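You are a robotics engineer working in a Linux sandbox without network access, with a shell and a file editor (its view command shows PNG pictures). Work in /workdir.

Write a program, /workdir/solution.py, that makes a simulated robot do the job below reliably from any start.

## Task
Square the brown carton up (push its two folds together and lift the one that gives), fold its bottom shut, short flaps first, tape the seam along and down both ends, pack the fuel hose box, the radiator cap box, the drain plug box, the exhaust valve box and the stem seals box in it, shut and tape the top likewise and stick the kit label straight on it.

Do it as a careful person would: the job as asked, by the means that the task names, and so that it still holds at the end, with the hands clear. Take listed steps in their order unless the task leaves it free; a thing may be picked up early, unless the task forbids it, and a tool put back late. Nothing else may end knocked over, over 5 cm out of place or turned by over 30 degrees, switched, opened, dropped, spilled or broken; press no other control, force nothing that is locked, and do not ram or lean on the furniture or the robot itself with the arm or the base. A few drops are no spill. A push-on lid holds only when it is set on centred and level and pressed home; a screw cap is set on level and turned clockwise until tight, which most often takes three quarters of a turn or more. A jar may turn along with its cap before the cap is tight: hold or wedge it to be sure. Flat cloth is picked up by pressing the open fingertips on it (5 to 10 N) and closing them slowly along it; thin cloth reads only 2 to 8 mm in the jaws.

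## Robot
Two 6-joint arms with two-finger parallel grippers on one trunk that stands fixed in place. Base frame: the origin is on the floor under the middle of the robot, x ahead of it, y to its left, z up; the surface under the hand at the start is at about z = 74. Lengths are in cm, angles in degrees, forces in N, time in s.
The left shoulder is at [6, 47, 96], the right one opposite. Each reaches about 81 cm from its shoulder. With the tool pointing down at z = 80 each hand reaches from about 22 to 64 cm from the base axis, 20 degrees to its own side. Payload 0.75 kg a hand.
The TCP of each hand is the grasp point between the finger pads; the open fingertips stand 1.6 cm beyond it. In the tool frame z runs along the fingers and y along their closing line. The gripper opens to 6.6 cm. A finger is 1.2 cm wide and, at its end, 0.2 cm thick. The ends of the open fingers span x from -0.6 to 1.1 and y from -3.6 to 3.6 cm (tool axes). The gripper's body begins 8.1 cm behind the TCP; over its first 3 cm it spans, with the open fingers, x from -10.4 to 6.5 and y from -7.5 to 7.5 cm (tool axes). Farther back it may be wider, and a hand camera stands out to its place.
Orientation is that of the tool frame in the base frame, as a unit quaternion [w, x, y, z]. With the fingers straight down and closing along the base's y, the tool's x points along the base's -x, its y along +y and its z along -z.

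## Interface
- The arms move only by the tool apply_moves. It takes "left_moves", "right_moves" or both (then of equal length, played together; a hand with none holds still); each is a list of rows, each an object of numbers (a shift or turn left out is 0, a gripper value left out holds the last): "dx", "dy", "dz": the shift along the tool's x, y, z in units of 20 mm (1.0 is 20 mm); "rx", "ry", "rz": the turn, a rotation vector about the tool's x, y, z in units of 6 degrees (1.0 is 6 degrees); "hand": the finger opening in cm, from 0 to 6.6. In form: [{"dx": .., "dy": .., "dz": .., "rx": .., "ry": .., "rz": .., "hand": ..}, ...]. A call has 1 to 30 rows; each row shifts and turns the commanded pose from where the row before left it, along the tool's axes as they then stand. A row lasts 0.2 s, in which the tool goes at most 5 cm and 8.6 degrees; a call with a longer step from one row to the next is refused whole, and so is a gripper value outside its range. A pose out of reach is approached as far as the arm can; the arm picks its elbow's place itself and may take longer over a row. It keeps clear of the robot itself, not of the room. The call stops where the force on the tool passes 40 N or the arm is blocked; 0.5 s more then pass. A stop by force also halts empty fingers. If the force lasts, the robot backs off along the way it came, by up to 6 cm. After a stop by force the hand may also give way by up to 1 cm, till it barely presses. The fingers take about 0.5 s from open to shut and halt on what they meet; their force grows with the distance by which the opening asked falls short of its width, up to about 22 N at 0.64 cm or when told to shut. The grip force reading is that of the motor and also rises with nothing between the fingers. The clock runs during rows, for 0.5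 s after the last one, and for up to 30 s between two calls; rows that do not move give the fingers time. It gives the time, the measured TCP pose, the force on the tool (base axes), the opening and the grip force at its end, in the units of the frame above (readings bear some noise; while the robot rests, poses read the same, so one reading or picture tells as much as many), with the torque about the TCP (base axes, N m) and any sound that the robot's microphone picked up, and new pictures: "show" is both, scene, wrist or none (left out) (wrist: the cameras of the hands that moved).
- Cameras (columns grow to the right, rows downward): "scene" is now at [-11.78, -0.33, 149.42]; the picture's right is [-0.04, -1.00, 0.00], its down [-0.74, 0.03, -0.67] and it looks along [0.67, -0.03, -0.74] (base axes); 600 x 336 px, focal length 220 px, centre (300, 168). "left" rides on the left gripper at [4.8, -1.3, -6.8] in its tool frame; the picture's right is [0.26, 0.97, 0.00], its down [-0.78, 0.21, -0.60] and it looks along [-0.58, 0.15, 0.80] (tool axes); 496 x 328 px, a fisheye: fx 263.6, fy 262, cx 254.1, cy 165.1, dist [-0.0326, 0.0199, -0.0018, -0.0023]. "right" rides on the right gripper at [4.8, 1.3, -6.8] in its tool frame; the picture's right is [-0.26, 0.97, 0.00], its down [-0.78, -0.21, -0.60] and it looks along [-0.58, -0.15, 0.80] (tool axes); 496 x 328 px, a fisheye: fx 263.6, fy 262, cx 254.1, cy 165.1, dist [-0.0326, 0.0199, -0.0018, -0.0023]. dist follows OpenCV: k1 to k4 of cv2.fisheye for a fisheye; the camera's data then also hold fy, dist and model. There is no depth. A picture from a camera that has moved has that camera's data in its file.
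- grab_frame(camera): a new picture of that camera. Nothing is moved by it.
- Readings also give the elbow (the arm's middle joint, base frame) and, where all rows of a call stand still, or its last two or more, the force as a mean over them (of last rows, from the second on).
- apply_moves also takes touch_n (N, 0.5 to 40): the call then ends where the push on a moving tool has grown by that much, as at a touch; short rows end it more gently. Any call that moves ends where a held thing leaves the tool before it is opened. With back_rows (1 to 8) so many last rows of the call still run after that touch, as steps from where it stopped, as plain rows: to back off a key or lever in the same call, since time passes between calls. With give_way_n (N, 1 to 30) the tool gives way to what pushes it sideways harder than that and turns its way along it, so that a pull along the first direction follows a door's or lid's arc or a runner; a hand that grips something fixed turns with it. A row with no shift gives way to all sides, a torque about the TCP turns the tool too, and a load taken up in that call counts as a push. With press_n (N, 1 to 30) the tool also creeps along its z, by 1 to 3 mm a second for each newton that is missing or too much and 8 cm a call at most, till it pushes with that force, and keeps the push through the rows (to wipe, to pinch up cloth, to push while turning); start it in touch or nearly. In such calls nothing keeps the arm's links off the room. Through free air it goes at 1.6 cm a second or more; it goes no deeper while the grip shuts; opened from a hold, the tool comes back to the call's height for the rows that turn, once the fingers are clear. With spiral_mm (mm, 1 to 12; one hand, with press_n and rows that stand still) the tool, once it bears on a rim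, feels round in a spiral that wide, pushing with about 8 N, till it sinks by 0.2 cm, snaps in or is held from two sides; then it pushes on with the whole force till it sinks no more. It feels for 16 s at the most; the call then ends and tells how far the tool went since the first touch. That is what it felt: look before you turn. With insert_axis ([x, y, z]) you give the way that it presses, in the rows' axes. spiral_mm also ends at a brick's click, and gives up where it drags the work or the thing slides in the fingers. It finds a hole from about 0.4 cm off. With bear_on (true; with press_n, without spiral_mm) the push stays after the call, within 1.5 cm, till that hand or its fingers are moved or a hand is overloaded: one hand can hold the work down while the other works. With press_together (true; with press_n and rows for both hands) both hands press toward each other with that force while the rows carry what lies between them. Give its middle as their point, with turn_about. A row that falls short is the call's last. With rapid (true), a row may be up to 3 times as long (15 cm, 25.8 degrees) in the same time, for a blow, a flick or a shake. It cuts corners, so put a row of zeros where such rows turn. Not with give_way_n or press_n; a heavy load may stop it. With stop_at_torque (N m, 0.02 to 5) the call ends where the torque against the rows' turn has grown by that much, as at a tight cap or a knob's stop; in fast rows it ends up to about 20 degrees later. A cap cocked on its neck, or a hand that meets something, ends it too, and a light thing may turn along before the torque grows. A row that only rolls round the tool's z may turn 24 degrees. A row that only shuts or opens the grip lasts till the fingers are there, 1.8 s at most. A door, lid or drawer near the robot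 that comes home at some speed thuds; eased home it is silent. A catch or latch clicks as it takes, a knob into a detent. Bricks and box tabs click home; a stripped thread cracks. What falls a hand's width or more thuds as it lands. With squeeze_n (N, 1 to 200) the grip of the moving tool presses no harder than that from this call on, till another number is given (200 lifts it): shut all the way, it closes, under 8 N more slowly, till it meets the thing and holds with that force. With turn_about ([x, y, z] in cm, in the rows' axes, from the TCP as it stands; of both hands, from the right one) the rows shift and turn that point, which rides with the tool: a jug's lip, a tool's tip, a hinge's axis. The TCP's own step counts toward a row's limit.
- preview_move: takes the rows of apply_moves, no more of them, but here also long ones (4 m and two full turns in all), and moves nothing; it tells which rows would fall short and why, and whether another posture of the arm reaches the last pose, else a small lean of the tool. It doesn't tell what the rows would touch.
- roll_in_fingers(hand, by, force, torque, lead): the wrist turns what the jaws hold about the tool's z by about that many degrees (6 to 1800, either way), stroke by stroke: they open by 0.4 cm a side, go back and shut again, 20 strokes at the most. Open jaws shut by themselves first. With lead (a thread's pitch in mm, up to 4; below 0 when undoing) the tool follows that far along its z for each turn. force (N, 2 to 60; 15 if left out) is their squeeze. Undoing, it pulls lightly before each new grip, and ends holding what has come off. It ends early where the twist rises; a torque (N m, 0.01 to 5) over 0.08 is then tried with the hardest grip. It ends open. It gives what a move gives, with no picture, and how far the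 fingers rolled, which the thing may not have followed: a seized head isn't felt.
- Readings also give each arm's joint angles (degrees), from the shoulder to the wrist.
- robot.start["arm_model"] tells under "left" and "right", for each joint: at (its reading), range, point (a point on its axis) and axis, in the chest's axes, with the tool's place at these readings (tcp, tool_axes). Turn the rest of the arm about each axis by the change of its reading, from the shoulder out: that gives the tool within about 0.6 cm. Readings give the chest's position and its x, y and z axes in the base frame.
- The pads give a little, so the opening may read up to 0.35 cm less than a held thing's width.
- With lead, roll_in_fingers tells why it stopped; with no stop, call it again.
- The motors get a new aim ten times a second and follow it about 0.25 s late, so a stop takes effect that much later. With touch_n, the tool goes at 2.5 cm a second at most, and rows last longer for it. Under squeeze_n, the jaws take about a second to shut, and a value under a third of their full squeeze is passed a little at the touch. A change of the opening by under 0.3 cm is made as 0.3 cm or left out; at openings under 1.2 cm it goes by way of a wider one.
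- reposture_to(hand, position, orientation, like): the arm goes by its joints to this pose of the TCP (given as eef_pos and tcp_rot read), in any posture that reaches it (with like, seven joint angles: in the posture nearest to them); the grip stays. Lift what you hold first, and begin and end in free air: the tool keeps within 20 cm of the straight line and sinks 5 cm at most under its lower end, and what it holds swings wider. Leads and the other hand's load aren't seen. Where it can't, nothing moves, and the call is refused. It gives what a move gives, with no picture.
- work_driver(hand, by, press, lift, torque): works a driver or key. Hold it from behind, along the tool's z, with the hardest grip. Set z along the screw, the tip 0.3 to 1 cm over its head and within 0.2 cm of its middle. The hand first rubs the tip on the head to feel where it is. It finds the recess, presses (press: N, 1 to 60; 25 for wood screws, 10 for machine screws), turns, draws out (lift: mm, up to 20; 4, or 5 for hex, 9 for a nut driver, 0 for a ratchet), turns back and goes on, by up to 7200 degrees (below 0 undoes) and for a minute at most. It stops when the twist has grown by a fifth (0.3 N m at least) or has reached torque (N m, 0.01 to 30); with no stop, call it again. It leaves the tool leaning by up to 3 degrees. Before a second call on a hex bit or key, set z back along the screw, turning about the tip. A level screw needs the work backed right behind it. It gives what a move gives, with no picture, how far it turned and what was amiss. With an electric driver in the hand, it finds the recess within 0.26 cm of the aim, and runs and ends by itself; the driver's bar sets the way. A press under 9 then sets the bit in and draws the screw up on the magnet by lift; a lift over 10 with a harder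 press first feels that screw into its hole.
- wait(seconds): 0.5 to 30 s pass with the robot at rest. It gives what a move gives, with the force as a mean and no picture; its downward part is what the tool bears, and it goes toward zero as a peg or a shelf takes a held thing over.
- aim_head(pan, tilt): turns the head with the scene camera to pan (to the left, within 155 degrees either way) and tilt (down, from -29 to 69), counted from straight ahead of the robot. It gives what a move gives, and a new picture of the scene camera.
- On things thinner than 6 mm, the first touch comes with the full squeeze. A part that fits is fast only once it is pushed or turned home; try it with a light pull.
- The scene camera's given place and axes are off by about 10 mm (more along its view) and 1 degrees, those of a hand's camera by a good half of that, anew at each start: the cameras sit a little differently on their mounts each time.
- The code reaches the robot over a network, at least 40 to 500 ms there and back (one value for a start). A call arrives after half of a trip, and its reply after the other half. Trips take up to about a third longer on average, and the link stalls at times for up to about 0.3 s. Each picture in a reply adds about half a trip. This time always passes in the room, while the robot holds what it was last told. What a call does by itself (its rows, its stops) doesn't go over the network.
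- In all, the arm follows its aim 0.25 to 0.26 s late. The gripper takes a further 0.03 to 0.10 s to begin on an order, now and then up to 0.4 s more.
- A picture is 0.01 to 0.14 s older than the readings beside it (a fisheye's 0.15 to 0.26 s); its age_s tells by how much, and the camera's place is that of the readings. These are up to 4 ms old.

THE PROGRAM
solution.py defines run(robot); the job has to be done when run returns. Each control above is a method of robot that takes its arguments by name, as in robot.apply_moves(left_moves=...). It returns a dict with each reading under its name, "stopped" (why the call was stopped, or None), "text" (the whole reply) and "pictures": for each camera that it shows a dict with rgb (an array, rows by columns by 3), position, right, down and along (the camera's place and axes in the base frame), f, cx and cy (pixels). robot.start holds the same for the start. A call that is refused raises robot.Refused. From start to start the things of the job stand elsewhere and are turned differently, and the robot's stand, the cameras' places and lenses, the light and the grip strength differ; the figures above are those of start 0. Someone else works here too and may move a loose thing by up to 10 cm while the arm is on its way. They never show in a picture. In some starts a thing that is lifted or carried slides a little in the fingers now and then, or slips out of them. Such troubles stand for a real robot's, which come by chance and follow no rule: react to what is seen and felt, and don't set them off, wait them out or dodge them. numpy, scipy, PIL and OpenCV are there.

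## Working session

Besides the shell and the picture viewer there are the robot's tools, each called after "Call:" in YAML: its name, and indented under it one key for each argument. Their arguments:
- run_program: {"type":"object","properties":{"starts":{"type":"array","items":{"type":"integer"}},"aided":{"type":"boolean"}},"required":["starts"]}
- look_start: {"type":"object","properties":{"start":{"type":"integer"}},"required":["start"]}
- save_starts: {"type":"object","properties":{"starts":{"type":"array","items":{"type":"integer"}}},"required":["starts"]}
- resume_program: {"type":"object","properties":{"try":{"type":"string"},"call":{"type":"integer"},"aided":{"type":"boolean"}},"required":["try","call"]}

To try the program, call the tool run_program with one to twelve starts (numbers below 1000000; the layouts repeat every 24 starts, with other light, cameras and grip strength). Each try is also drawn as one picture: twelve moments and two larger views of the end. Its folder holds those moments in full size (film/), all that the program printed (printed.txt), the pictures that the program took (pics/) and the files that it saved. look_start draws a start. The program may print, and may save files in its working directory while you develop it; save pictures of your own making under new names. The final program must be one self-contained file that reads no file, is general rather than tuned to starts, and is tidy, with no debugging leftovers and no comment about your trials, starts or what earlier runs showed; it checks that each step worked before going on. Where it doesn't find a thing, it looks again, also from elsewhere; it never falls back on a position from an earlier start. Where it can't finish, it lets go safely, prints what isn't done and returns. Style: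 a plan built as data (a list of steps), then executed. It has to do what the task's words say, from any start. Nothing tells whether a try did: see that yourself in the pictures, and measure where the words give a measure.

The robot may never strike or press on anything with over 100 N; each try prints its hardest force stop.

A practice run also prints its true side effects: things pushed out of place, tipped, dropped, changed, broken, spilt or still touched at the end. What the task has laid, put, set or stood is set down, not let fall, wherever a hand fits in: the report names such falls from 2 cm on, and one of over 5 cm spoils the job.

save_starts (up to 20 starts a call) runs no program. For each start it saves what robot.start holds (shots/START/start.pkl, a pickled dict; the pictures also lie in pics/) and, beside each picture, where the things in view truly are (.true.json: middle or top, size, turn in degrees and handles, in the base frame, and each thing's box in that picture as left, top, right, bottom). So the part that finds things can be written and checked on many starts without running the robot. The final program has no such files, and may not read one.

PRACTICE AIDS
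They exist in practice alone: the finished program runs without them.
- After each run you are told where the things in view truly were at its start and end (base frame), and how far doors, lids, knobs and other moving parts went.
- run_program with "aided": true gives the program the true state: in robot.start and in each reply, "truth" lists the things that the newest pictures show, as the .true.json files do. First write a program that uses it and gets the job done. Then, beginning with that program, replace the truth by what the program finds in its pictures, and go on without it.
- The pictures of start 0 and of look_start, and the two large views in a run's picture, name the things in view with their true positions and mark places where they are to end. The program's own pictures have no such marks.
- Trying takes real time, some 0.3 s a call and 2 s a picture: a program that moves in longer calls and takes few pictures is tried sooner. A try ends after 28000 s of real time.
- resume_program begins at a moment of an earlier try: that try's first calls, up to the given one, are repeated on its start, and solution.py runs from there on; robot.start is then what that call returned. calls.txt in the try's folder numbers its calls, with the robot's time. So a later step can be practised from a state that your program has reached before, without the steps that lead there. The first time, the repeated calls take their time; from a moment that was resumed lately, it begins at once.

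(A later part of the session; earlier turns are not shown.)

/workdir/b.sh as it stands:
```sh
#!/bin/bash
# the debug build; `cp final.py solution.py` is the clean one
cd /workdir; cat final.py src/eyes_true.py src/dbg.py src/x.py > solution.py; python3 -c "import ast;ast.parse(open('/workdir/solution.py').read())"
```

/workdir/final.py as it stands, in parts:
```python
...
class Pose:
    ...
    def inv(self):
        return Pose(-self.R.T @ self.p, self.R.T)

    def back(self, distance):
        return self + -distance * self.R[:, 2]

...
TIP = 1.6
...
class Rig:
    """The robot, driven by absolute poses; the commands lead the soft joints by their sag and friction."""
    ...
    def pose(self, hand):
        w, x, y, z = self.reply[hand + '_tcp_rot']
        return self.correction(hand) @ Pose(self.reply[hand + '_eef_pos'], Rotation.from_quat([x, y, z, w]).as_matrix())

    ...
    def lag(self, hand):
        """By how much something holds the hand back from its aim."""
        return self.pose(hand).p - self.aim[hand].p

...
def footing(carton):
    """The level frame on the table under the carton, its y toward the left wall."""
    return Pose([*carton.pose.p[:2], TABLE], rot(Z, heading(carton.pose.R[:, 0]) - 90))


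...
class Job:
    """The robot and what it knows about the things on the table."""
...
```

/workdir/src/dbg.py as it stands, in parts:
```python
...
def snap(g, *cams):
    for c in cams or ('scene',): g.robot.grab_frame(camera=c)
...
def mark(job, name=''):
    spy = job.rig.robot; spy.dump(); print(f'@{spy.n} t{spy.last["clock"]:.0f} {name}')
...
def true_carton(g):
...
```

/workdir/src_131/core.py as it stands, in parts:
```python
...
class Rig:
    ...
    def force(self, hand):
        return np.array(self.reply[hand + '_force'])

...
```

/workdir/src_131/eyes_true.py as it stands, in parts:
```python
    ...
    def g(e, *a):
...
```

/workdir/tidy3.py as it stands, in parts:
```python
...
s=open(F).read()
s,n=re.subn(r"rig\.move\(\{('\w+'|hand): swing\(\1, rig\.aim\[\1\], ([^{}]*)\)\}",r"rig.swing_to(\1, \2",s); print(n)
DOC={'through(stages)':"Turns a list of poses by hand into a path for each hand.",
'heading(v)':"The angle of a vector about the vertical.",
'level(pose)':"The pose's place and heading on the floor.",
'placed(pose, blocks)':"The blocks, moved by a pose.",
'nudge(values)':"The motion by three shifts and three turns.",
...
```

View /workdir/v/a.png

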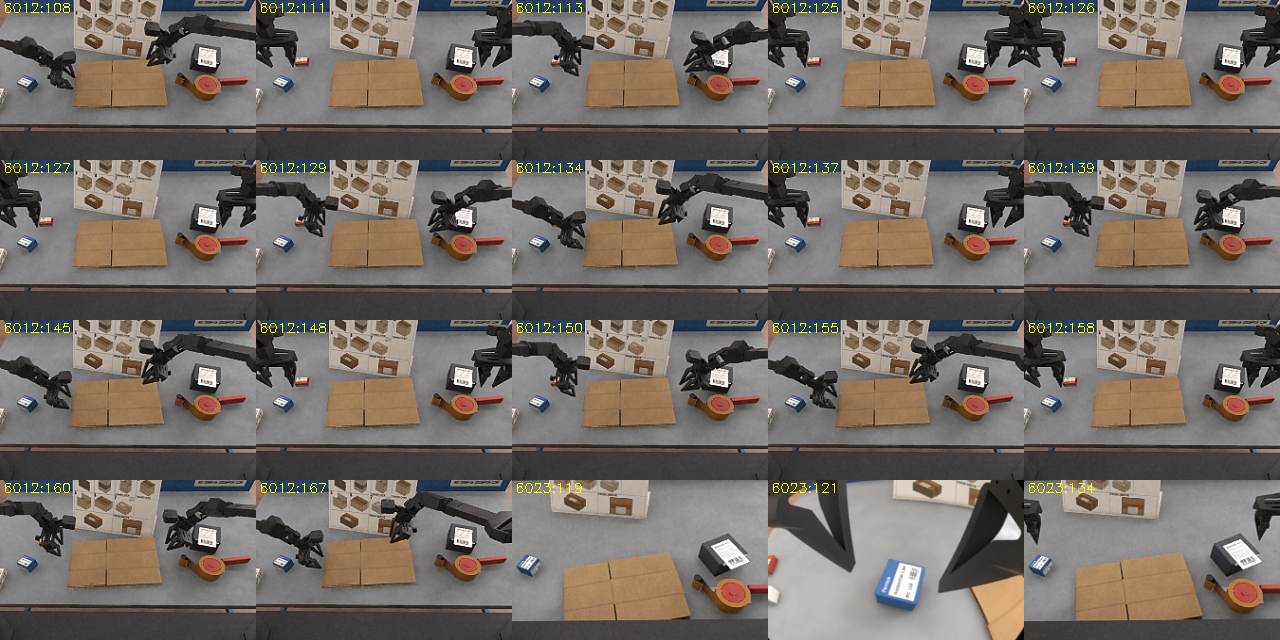

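```bash
cd /workdir && cat > src/x.py <<'EOF'
UNTIL = '2 stand_up'; TRIES = 3
_mv = Rig.move
def _move(s, paths, **k):
    st = [l for l in traceback.extract_stack() if l.name == 'break_open']
    top = traceback.extract_stack()[-2].name == 'break_open'
    try: _mv(s, paths, **k)
    finally:
        if top and k.get('speed') in (8, 4, 5):
            snap(s); c = true_carton(s); g = footing(c)
            print(f'  v{k["speed"]} sq {c.square:.1f} tipR', g.inv() @ s.pose('right').back(-TIP).p, 'lagR', s.lag('right'), 'F', s.force('right').round(), 'lagL', s.lag('left'))
Rig.move = _move
_sc = Job.see_carton
def _see(job):
    c = _sc(job)
    if traceback.extract_stack()[-2].name == 'break_open': mark(job, f'seen sq {c.square:.1f} true {true_carton(job.rig).square:.1f}')
    return c
Job.see_carton = _see
EOF
./b.sh
```

```text
(no output)
```

Call:
run_program:
  starts: [6012,6015]
  aided: true

```text
start 6012: the program ran to its end; ended at 5 s after 3 calls; force stops 0; side effects: none; picture: runs/155_start6012/film.png
truly, at the start (base frame, cm): brown carton middle [34.4, 8.9, 74.2], turned -81.0 degrees; fuel hose box middle [46.9, 27.6, 76.0], turned 152.0 degrees; brown carton inside top [30.0, 8.2, 82.8], turned -81.0 degrees; radiator cap box middle [44.8, 45.4, 76.0], turned -115.0 degrees; drain plug box middle [32.7, 30.0, 75.3], turned -56.0 degrees; exhaust valve box middle [63.5, 33.6, 75.4], turned 7.0 degrees; stem seals box middle [59.6, 40.6, 75.1], turned 93.0 degrees; kit label middle [56.4, -36.2, 81.5], turned -105.0 degrees; brown carton back bottom flap middle [27.9, -9.3, 75.2], turned to 0.0 degrees (shut 90.0, open 0.0); brown carton back wall middle [37.1, -7.9, 75.2], turned to 178.0 degrees (shut 90.0, open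 0.0); brown carton front bottom flap middle [25.2, 7.4, 74.2], turned to 0.0 degrees (shut 90.0, open 0.0); brown carton left bottom flap middle [25.0, 11.0, 74.9], turned to 0.0 degrees (shut 90.0, open 0.0); brown carton left wall middle [33.9, 12.4, 74.9], turned to 2.0 degrees (shut 90.0, open 0.0); brown carton back top flap middle [46.4, -6.4, 75.2], turned to 0.0 degrees (shut 90.0, open 0.0); brown carton front top flap middle [43.7, 10.4, 74.2], turned to 0.0 degrees (shut 90.0, open 0.0); brown carton left top flap middle [42.8, 13.8, 74.9], turned to 0.0 degrees (shut 90.0, open 0.0)
truly, at the end (base frame, cm): brown carton middle [34.4, 8.9, 74.2], turned -81.0 degrees; fuel hose box middle [46.9, 27.6, 76.0], turned 152.0 degrees; brown carton inside top [30.0, 8.2, 82.8], turned -81.0 degrees; radiator cap box middle [44.8, 45.4, 76.0], turned -115.0 degrees; drain plug box middle [32.7, 30.0, 75.3], turned -56.0 degrees; exhaust valve box middle [63.5, 33.6, 75.4], turned 7.0 degrees; stem seals box middle [59.6, 40.6, 75.1], turned 93.0 degrees; kit label middle [56.4, -36.2, 81.5], turned -105.0 degrees; red tape gun middle [41.4, -42.3, 76.9], turned 88.0 degrees; brown carton left wall middle [33.9, 12.4, 74.9], turned to 2.0 degrees (shut 90.0, open 0.0); brown carton right bottom flap middle [28.8, -12.7, 74.5], turned to -0.0 degrees (shut 90.0, open 0.0); brown carton left top flap middle [42.8, 13.8, 74.9], turned to 0.0 degrees (shut 90.0, open 0.0); brown carton right wall middle [37.7, -11.3, 74.5], turned to 2.0 degrees (shut 90.0, open 0.0); brown carton left bottom flap middle [25.0, 11.0, 74.9], turned to 0.0 degrees (shut 90.0, open 0.0); brown carton back bottom flap middle [27.9, -9.3, 75.2], turned to 0.0 degrees (shut 90.0, open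 0.0); brown carton back wall middle [37.1, -7.9, 75.2], turned to 178.0 degrees (shut 90.0, open 0.0)
truly, parts that move: brown carton back bottom flap turns from 90 (shut) to 0 (open) degrees: 0 at the start, 0 to 0 on the way, 0 at the end; brown carton back wall turns from 90 (shut) to 0 (open) degrees: 178 at the start, 178 to 178 on the way, 178 at the end; brown carton front bottom flap turns from 90 (shut) to 0 (open) degrees: 0 at the start, 0 to 0 on the way, 0 at the end; brown carton left bottom flap turns from 90 (shut) to 0 (open) degrees: 0 at the start, 0 to 0 on the way, 0 at the end; brown carton left wall turns from 90 (shut) to 0 (open) degrees: 2 at the start, 2 to 2 on the way, 2 at the end; brown carton back top flap turns from 90 (shut) to 0 (open) degrees: 0 at the start, 0 to 0 on the way, 0 at the end; brown carton front top flap turns from 90 (shut) to 0 (open) degrees: 0 at the start, 0 to 0 on the way, 0 at the end; brown carton left top flap turns from 90 (shut) to 0 (open) degrees: 0 at the start, 0 to 0 on the way, 0 at the end

start 6015: the program ran to its end; ended at 4 s after 3 calls; force stops 0; side effects: none; picture: runs/155_start6015/film.png
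truly, at the start (base frame, cm): brown carton middle [31.9, -1.6, 74.2], turned -90.0 degrees; fuel hose box middle [52.4, -8.0, 76.0], turned -119.0 degrees; brown carton inside top [27.4, -1.6, 82.8], turned -90.0 degrees; radiator cap box middle [38.8, 27.2, 76.0], turned -124.0 degrees; drain plug box middle [26.9, 20.0, 75.3], turned -76.0 degrees; exhaust valve box middle [62.4, 16.9, 75.4], turned -177.0 degrees; stem seals box middle [31.9, 42.4, 75.1], turned -74.0 degrees; kit label middle [42.2, -41.7, 81.5], turned -87.0 degrees; brown carton back wall middle [32.0, -18.6, 75.2], turned to 178.0 degrees (shut 90.0, open 0.0); brown carton back top flap middle [41.4, -18.5, 75.2], turned to 0.0 degrees (shut 90.0, open 0.0); brown carton back bottom flap middle [22.6, -18.7, 75.2], turned to 0.0 degrees (shut 90.0, open 0.0); brown carton left wall middle [31.9, 1.9, 74.9], turned to 2.0 degrees (shut 90.0, open 0.0); brown carton front top flap middle [41.3, -1.6, 74.2], turned to 0.0 degrees (shut 90.0, open 0.0); brown carton front bottom flap middle [22.5, -1.7, 74.2], turned to 0.0 degrees (shut 90.0, open 0.0); brown carton left top flap middle [40.9, 2.0, 74.9], turned to 0.0 degrees (shut 90.0, open 0.0); brown carton left bottom flap middle [22.9, 1.8, 74.9], turned to 0.0 degrees (shut 90.0, open 0.0)
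truly, at the end (base frame, cm): brown carton middle [31.9, -1.6, 74.2], turned -90.0 degrees; fuel hose box middle [52.4, -8.0, 76.0], turned -119.0 degrees; brown carton inside top [27.4, -1.6, 82.8], turned -90.0 degrees; radiator cap box middle [38.8, 27.2, 76.0], turned -124.0 degrees; drain plug box middle [26.9, 20.0, 75.3], turned -76.0 degrees; exhaust valve box middle [62.4, 16.9, 75.4], turned -177.0 degrees; stem seals box middle [31.9, 42.4, 75.1], turned -74.0 degrees; kit label middle [42.2, -41.7, 81.5], turned -87.0 degrees; label feeder middle [44.8, -41.5, 77.7], turned -87.0 degrees; brown carton back wall middle [32.0, -18.6, 75.2], turned to 178.0 degrees (shut 90.0, open 0.0); red tape gun middle [29.2, -51.0, 76.9], turned 89.0 degrees; brown carton back bottom flap middle [22.6, -18.7, 75.2], turned to 0.0 degrees (shut 90.0, open 0.0); brown carton back top flap middle [41.4, -18.5, 75.2], turned to 0.0 degrees (shut 90.0, open 0.0); brown carton left wall middle [31.9, 1.9, 74.9], turned to 2.0 degrees (shut 90.0, open 0.0); brown carton left top flap middle [40.9, 2.0, 74.9], turned to 0.0 degrees (shut 90.0, open 0.0); brown carton left bottom flap middle [22.9, 1.8, 74.9], turned to 0.0 degrees (shut 90.0, open 0.0)
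truly, parts that move: brown carton back wall turns from 90 (shut) to 0 (open) degrees: 178 at the start, 178 to 178 on the way, 178 at the end; brown carton back top flap turns from 90 (shut) to 0 (open) degrees: 0 at the start, 0 to 0 on the way, 0 at the end; brown carton back bottom flap turns from 90 (shut) to 0 (open) degrees: 0 at the start, 0 to 0 on the way, 0 at the end; brown carton left wall turns from 90 (shut) to 0 (open) degrees: 2 at the start, 2 to 2 on the way, 2 at the end; brown carton front top flap turns from 90 (shut) to 0 (open) degrees: 0 at the start, 0 to 0 on the way, 0 at the end; brown carton front bottom flap turns from 90 (shut) to 0 (open) degrees: 0 at the start, 0 to 0 on the way, 0 at the end; brown carton left top flap turns from 90 (shut) to 0 (open) degrees: 0 at the start, 0 to 0 on the way, 0 at the end; brown carton left bottom flap turns from 90 (shut) to 0 (open) degrees: 0 at the start, 0 to 0 on the way, 0 at the end
```

```bash
cd /workdir && cmp final.py src_131/final_154.py && cp final.py solution.py && cmp final.py solution.py && echo restored && wc final.py && cat src/x.py && tail -20 runs/155_start6012/printed.txt | cut -c1-200
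```

```text
restored
 2078 12417 97325 final.py
UNTIL = '2 stand_up'; TRIES = 3
_mv = Rig.move
def _move(s, paths, **k):
    st = [l for l in traceback.extract_stack() if l.name == 'break_open']
    top = traceback.extract_stack()[-2].name == 'break_open'
    try: _mv(s, paths, **k)
    finally:
        if top and k.get('speed') in (8, 4, 5):
            snap(s); c = true_carton(s); g = footing(c)
            print(f'  v{k["speed"]} sq {c.square:.1f} tipR', g.inv() @ s.pose('right').back(-TIP).p, 'lagR', s.lag('right'), 'F', s.force('right').round(), 'lagL', s.lag('left'))
Rig.move = _move
_sc = Job.see_carton
def _see(job):
    c = _sc(job)
    if traceback.extract_stack()[-2].name == 'break_open': mark(job, f'seen sq {c.square:.1f} true {true_carton(job.rig).square:.1f}')
    return c
Job.see_carton = _see
CRASH c7l0r6b6l7whnnw7hp6-python3-3.13.15/lib/python3.13/traceback.py", line 499, in _extract_from_extended_frame_gen
    f.line
    self._set_lines()
    ~~~~~~~~~~~~~~~^^
    line = linecache.getline(self.filename, lineno).rstrip()
           ~~~~~~~~~~~~~~~~~^^^^^^^^^^^^^^^^^^^^^^^
    lines = getlines(filename, module_globals)
    return updatecache(filename, module_globals)
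RecursionError: maximum recursion depth exceeded

END call 3                                                                                                                                                                                              
```

```bash
cd /workdir && grep -n "^def \|^class \|    def " final.py | cut -c1-140
```

```text
26:class Trouble(Exception):
30:class Slip(Trouble):
34:def require(fact, complaint):
39:def both(value):
43:def through(stages):
50:def vec(*v):
54:def unit(v):
59:def sin(deg):
63:def cos(deg):
67:def heading(v):
72:def wrap(deg, period=360):
76:def rot(axis, deg):
80:def turn_vector(R):
84:def turn_matrix(v):
88:def frame(z, x=None, y=None):
97:class Pose:
100:    def __init__(self, p=(0, 0, 0), R=np.eye(3)):
103:    def __matmul__(self, other):
108:    def __add__(self, shift):
111:    def inv(self):
114:    def back(self, distance):
117:    def turned(self, axis, deg, about=None):
122:    def toward(self, other, share):
126:    def gap(self, other):
131:def near(a, b, shift, turn):
135:def straight(start, goal):
140:def level(pose):
145:def outside(points, pose, size):
166:def tip_at(point, R):
171:def leaning(toward, tilt, camera=-1):
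176:def joints_for(hand, pose, like=None):
197:def pose_for(hand, q):
206:def within_reach(hand, pose):
216:def swing(hand, start, goal, steps=12):
224:def joint_room(q):
229:def sag_and_friction(hand, q, load):
242:def shoulder_load(hand, pose):
248:def lifting_steps(hand, a, b):
256:def in_step(paths, shift, turn, loaded=()):
271:class Rig:
274:    def __init__(self, robot):
283:    def rebase(self):
291:    def correction(self, hand):
295:    def pose(self, hand):
299:    def joints(self, hand):
302:    def opening(self, hand):
305:    def lag(self, hand):
309:    def anchor(self, hand, pose, like=None):
318:    def _command(self, hand, track):
332:    def move(self, paths, speed=15.0, spin=35.0, grip=None, rest=0, stalls=0, **options):
371:    def swing_to(self, hand, goal, *further, **options):
375:    def escape(self, hand, pose):
383:    def unwind(self, hand, pose):
394:    def press(self, poses, depth, limit, strain):
404:    def lower(self, hand, pose, doubt):
413:    def _row(step, opening):
417:    def grip(self, openings, **options):
423:def block(size, pose=Pose()):
428:def drum(radius, height, pose):
434:def placed(pose, blocks):
457:class Carton:
460:    def __init__(self, pose, square=90.0, flaps=None):
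464:    def wall(self, name):
472:    def flap(self, name, end):
479:    def blocks(self):
492:    def end(self):
497:    def stands(self):
500:    def upper(self, kind):
504:    def long_wall(self, hand):
508:    def folded(self, angles):
512:    def varied(self, values):
520:    def carried(self, motion):
530:def lying(ground, square):
536:def footing(carton):
541:def deck(carton):
546:def on_flap(hand, kind, angle, radius, off=0.5):
555:def ramp(value, low, high):
559:def tint(hue, width, strength, rgb):
567:def whiteness(level, rgb):
571:def darkness(rgb):
579:class View:
582:    def __init__(self, picture, pose, grey=1):
588:    def pixels(self, points):
595:    def colours(self, pixels, image=None):
600:    def at(self, points, image=None):
603:    def paint_out(self, blocks):
610:def depths(blocks, rays):
619:class Outline:
622:    def __init__(self, view, blocks):
647:    def points(self, blocks):
650:    def shifts(self, blocks, camera):
654:    def edges(self, stuff, radius):
669:    def support(self, stuff):
679:def fit(views, shape, spread, stuff, radii=(4, 3, 2, 1.5, 1, 1), cameras=None):
706:def nudge(values):
711:def slid(values):
716:def find(views, blocks, stuff, guess, spread, radii=(2, 1.5, 1, 1)):
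722:def best(options):
727:def grid(xs, ys, z, step):
731:def locate(view, blocks, stuff, spots, turns):
758:def box_shape(name):
764:def like_box(name, rgb):
771:class Eyes:
774:    def __init__(self, rig):
780:    def view(self, camera='scene'):
787:    def calibrate(self, shots):
799:        def parts(values):
803:        def cameras(values, read=[view.pose for _, _, view in shots]):
820:    def carton(self, guesses):
824:        def merit(carton):
829:        def refined(carton):
852:    def slid_carton(self, carton):
854:        def varied(values):
859:    def boxes(self, names, camera='scene'):
879:    def box(self, name, guess, shaded=False):
887:    def shows_inside(self, name, top):
892:    def gun(self):
902:    def near_gun(self, guess):
907:    def held_gun(self, hold):
917:    def label(self):
924:    def near_label(self, guess):
929:    def laid_label(self, guess):
936:    def taped(self, camera, top, start, end):
946:    def on_table(self, points):
960:class Job:
963:    def __init__(self, robot):
975:    def turn_head(self, gaze):
978:    def glance(self, look):
988:    def search(self, what, look):
993:    def missing_boxes(self):
997:        def look(camera='scene'):
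1009:    def see_boxes(self):
1013:    def see_gun(self):
1016:    def see_label(self):
1019:    def see_carton(self):
1025:    def approach(self, poses, **options):
1035:def survey(job):
1062:def choose_site(gun, label):
1068:def choose_bench(gun, label):
1070:    def cost(bench):
1088:def rim(name):
1095:def other_boxes(job, name):
1099:def stretch(point):
1104:def elbow_room(pose):
1110:def box_grip(job, name):
1127:def park_left_hand(rig):
1132:def look_for_boxes(job):
1137:def hover(job, name, pose):
1149:def inch_in(job, name):
1153:    def finger(tilt):
1167:def draw_near(job, name):
1172:    def ease(way):
1187:def holds_box(rig, name):
1192:def take_box(job, name):
1216:def set_box_down(job, at):
1224:def free_spot(job, name, grip, border):
1239:def make_room(job):
1263:def on_flat(ground, height):
1269:def slide_flat(job):
1287:def pushing_fold(tilt, angle):
1293:def astride_fold(tilt, angle):
1301:def at_folds(at_fold, ground, angle, push, nearer=0):
1309:def break_open(job):
1339:def back_hinge(carton):
1344:def on_back_flap(swivel, hinge, rise, pitch):
1349:def holds_card(rig, hand):
1353:def stand_up(job):
1360:    def over_flap(carton):
1376:def flap_grips(top, angle, skew=0.0):
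1386:def take_short_flaps(job):
1390:    def grips(carton, back=0):
1401:def let_go(rig):
1406:def true_up(job):
1422:def at_long_walls(top, depth):
1428:def turn_for_taping(job):
1452:def folding_short(hand, angle, off=0.3):
1459:def creasing_short(hand):
1464:def breaking_short(hand, angle, off):
1470:def break_short_creases(job):
1477:    def hands(top, angle, off=0):
1486:def stay_folded(carton, creased):
1490:def fold_short_flaps(job, creasing):
1509:def folding_long(hand, angle, off=0.5):
1517:def push_long_flaps(job, hands, x):
1532:def holding_short(inside, z):
1538:def fold_long_top_flaps(job):
1550:def astride_seam(y, z):
1555:def hold_seam(job):
1573:def gun_grip(pitch):
1578:def rolling(top, point, lean):
1583:def beside_carton(job):
1588:def holds_gun(rig):
1592:def take_gun(job):
1616:def sight_gun(job):
1624:def sight_roller(job, point, inward):
1633:def carry_gun(job, *stages):
1639:def brace(job, shift):
1644:def hold_beside_seam(job, y=-6, tilt=45):
1655:def stroke(job, way, inward, lean, strain, lead=0):
1662:    def gun(point, depth):
1667:    def miss(point):
1696:def tape_far_end(job):
1707:def tape_along_seam(job):
1714:def tape_near_end(job):
1727:def tear_tape_off(job):
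1736:def lay_gun_down(job):
1749:def gun_is_home(job):
1754:def put_gun_back(job):
1765:def is_taped(job):
1779:def check_tape(job):
1794:def quarters(carton):
1799:def roll_over(job, quarter):
1828:def spreading(hand, kind, angle, off):
1835:def spread_flaps(job, kind):
1839:    def hands(top, angle, off=0):
1854:def pack(job, name):
1880:def is_packed(name, job):
1900:def label_grip(pitch):
1905:def over_feeder(label):
1909:def take_label(job):
1928:def lay_label(job):
1955:def is_labelled(job):
1959:def see_laid_label(job):
1965:def press_label(job):
1980:def back_off(rig, hand):
1987:def withdraw(job):
2018:def give_up(job):
2055:def carry_out(job, part):
2072:def run(robot):
```

```bash
cd /workdir && sed -n 1255,1450p final.py
```

```text
# ---------------------------------------------------------------- squaring the carton up

AJAR = 19
# The stages of raising the right fold: its angle, and by how much the push is eased.
OPENING = [(5, 0), (10, 0), (18, 0.5), (30, 1.3), (45, 1.8), (60, 2)]


def on_flat(ground, height):
    """Both hands' fingertips this far over the flat carton."""
    return {hand: ground @ tip_at([0, 14 * s, height + 1.35 - 0.15 * s], leaning(-s * Y, 18))
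            for hand, s in SIDE.items()}


def slide_flat(job):
    """Slides the flat carton under both hands to where it is to be opened."""
    rig = job.rig
    for slack in (1.5, 1.5, 2, 3, None):
        here = footing(job.see_carton())
        require(slack, 'the flat carton does not slide')
        handy = abs(here.p[0] - job.site.p[0]) < 4 and here.p[1] < 18 and here.gap(job.site)[1] < 12
        if job.carton.stands or job.carton.square > AJAR and handy:
            return
        if (np.abs(here.p - job.site.p - Y) < (slack, slack + 1, 1)).all() and here.gap(job.site)[1] < 6 * slack:
            return
        here = footing(job.approach(lambda carton: on_flat(footing(carton), 11), grip=both(OPEN)))
        depth = rig.press(lambda depth: on_flat(here, -depth), 0.5, 2.5, 0.7)
        job.outcomes = [job.carton.carried(job.site @ here.inv()), lying(job.site, 8)]
        rig.move(on_flat(job.site, -depth), speed=6, spin=15)
        rig.move(on_flat(job.site, 12))


def pushing_fold(tilt, angle):
    """Both fingertips against the fold, from where that is."""
    under = np.interp(angle, (0, 30, 60, 80), (0, 0.15, 1.15, 1.65))
    return tip_at(-under * Z, leaning(Y, np.interp(angle, (60, 95), (tilt, 48))))


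def astride_fold(tilt, angle):
    """One finger under the fold and one over it, from where that is."""
    tilt, deep, aside = (np.interp(angle, (0, 10, 45, 98), stages)
                         for stages in ((tilt, tilt, 45, 45), (0, 1.5, 2, 1.8), (1.75, 1.75, 1.5, -0.3)))
    across, _, along = leaning(Y, tilt, camera=1).T
    return tip_at(deep * along + aside * across, frame(along, x=-X))


def at_folds(at_fold, ground, angle, push, nearer=0):
    """The left hand stopping one fold of the lying carton, the right one at the other, raised to this angle."""
    ground += -nearer * Y
    lean, height = (np.interp(angle, (20, 55, 88), stages) for stages in ((10, 25, 49), (0.15, 0.8, 1.8)))
    fold = vec(0, push - 3.5 - WIDTH * cos(angle), WIDTH * sin(angle) + 0.45)
    return {'left': ground @ tip_at([0, 21.6, height], leaning(-Y, lean)), 'right': ground @ (at_fold(angle) + fold)}


def break_open(job):
    """Pushes the flat carton's two folds together and lifts the right one; once that is off the table, astride it."""
    rig = job.rig
    for tilt in (36, 36, 42, 30, None):
        first = job.see_carton().square - 2
        if job.carton.square > AJAR:
            return
        require(tilt, 'the flat carton does not open')
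        at_fold = partial(astride_fold if first > 7 else pushing_fold, tilt)
        ground = footing(job.approach(lambda carton: at_folds(at_fold, footing(carton) + 9 * Z, 0, -2),
                                      grip={'left': OPEN, 'right': 3.5}, squeeze_n=200))
        hands = partial(at_folds, at_fold, ground)
        job.outcomes, push, nearer, back = [lying(ground, 60), lying(ground, 29)], -2.0, 0, (40, 20, 5)
        rig.move(hands(first, push), speed=8)
        for _ in range(4):
            strain = (rig.lag('left') - rig.lag('right')) @ ground.R[:, 1]
            if strain < 1.7 and (first < 7 or push < 2):
                push += 2.6 - 1.1 * strain
                rig.move(hands(first, push), speed=4)
        rig.move(through([hands(max(angle, first), push - ease) for angle, ease in OPENING]), speed=4)
        if job.see_carton().square > 30:
            nearer, back = max(0, ground.p[1] - 12), (85, 70, 55, 40, 25, 20)
            job.outcomes = [lying(ground + -nearer * Y, 29)]
            rig.move(through([hands(angle, push - 2.3, (angle - 60) / 38 * nearer) for angle in (75, 88, 98)]), speed=5)
        job.outcomes = [lying(ground + -nearer * Y, square) for square in (29, 15, 2)]
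        stages = [hands(angle, push - 3.5, nearer) for angle in back] + [hands(back[-1], -3, nearer)]
        rig.move(through(stages), speed=10)
        rig.move({hand: [rig.aim[hand] + vec(0, s, 9), READY[hand]] for hand, s in SIDE.items()})


def back_hinge(carton):
    """A level frame on the hinge of the lying carton's upper bottom flap."""
    return Pose(carton.pose @ carton.flap('back', 'bottom')[0], footing(carton).R) @ Pose([0, 4.5, -0.2])


def on_back_flap(swivel, hinge, rise, pitch):
    """The left hand holding that flap, raised by an angle."""
    return hinge @ Pose(6.8 * vec(-cos(rise), 0, sin(rise)), frame(rot(Y, pitch) @ rot(Z, swivel) @ X, x=Y))


def holds_card(rig, hand):
    return 0.1 < rig.opening(hand) < 0.8


def stand_up(job):
    """Lifts the lying carton by its upper bottom flap and sets it down on its top flaps."""
    rig = job.rig
    if job.carton.stands:
        return
    grip, y = partial(on_back_flap, np.interp(job.carton.pose.p[1], (10, 22), (-35, -27))), max(-1, job.site.p[1] - 13)

    def over_flap(carton):
        return {'left': swing('left', rig.aim['left'], grip(back_hinge(carton), 0, 38) + vec(-2.4, 0, 8))}
    carton = job.approach(over_flap, grip={'left': OPEN})
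    hinge, ground = back_hinge(carton), footing(carton)
    rig.move({'left': [grip(hinge, 0, 38) + vec(x, 0, 1.2) for x in (-2.4, 1.2)]}, speed=8)
    rig.move({'left': grip(hinge, 0, 0).turned(ground.R[:, 1], 20, ground @ ((FLAP + DECK) * X))}, speed=8)
    rig.grip({'left': 0}, squeeze_n=200)
    require(holds_card(rig, 'left'), 'the bottom flap was missed')
    job.outcomes = [Carton(Pose([36, y + 2, 87.6], frame(-Z, x=Y)), 47)]
    stages = (39, 22.5, 30), (40, 24, 60), (42, 21.5, 82), (42, 18.8, 90)
    rig.move({'left': [grip(Pose([x, y, TABLE + z]), rise, rise) for x, z, rise in stages]}, speed=8, spin=25)
    rig.grip({'left': OPEN})
    rig.move({'left': [rig.aim['left'] + vec(0, 6, 5.5), READY['left'] + 6 * Z]})
    require(job.see_carton().stands, 'the carton does not stand')


def flap_grips(top, angle, skew=0.0):
    """The hands' poses that hold both upper short flaps at this angle, the walls `skew` off square."""
    grips = {}
    for hand, s in SIDE.items():
        lean = 0 if hand == 'left' else (heading(top.R[:, 0]) % 360 - 90) / 3
        wall = top @ Pose(on_flap(hand, 'short', 0, 0, 0), rot(Z, skew) @ rot(Y, -s * angle))
        grips[hand] = wall @ Pose([0, 0, 7.2], rot(X, -lean) @ frame(-Z, x=Y))
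    return grips


def take_short_flaps(job):
    """Grips both upper short flaps; returns the deck."""
    rig = job.rig

    def grips(carton, back=0):
        skew = carton.pose.R[2, 2] * (90 - carton.square)
        poses = flap_grips(deck(carton), min(-8, np.mean(carton.upper('short'))), skew)
        return {hand: pose.back(back) for hand, pose in poses.items()}
    rig.move({hand: pose + 8 * SIDE[hand] * Y for hand, pose in grips(job.carton, 6).items()}, grip=both(OPEN))
    rig.move(grips(job.approach(lambda carton: grips(carton, 6))), speed=10)
    rig.grip(both(0), squeeze_n=200)
    require(all(holds_card(rig, hand) for hand in HANDS), 'the short flaps were missed')
    return deck(job.carton)


def let_go(rig):
    rig.grip(both(OPEN))
    rig.move({hand: rig.aim[hand].back(6) for hand in HANDS})


def true_up(job):
    """Bends the walls on past square, so far that they spring back to it."""
    rig = job.rig
    for more in (0, 1, 1, 1, None):
        skew = job.carton.square - 90
        if abs(skew) < 4.5 or max(job.carton.upper('short') + job.carton.upper('long')) > 30:
            return
        require(more is not None, 'the carton does not stay square')
        over = 47 - more * max(skew, -10) if skew < 0 else -25
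        top = take_short_flaps(job)
        job.outcomes = [Carton(job.carton.pose)]
        rig.move(through([flap_grips(top, -8, skew) for skew in (0, over / 2, over, over / 2, 0)]), spin=20)
        let_go(rig)
        job.see_carton()


def at_long_walls(top, depth):
    """Both hands' fingertips pushed this far into the long walls."""
    return {hand: top @ tip_at(OUTWARD[hand, 'long'] * (WIDTH / 2 + CARD - depth) - 2.5 * Z, folding_long(hand, 50).R)
            for hand in HANDS}


def turn_for_taping(job):
    """Brings the carton to the bench: by its short flaps, or between the hands once these are folded."""
    rig = job.rig
    there = job.bench + (deck(job.see_carton()).p[2] - TABLE) * Z
    folded = max(job.carton.upper('short') + job.carton.upper('long')) > 30
    if near(there, deck(job.carton), *((3, 9) if folded else (1.5, 4))):
        return
    if folded:
        beside = at_long_walls(deck(job.carton), -5)
        rig.move({hand: swing(hand, rig.aim[hand], beside[hand] + 12 * Z) for hand in HANDS}, grip=both(OPEN))
        here = deck(job.approach(lambda carton: at_long_walls(deck(carton), -3)))
        hands = partial(at_long_walls, depth=rig.press(partial(at_long_walls, here), 0.5, 2, 0.6))
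    else:
        here, hands = take_short_flaps(job), partial(flap_grips, angle=-12)
    job.outcomes = [job.carton.carried(there @ here.inv())]
    rig.move(through([hands(top) for top in straight(here, there)]), speed=8, spin=25)
    let_go(rig)
    if folded:
        rig.move({hand: [rig.aim[hand] + 10 * Z, READY[hand]] for hand in HANDS})
    require(near(there, deck(job.see_carton()), 4, 12), 'the carton did not follow the hands')


# ---------------------------------------------------------------- folding the flaps
```

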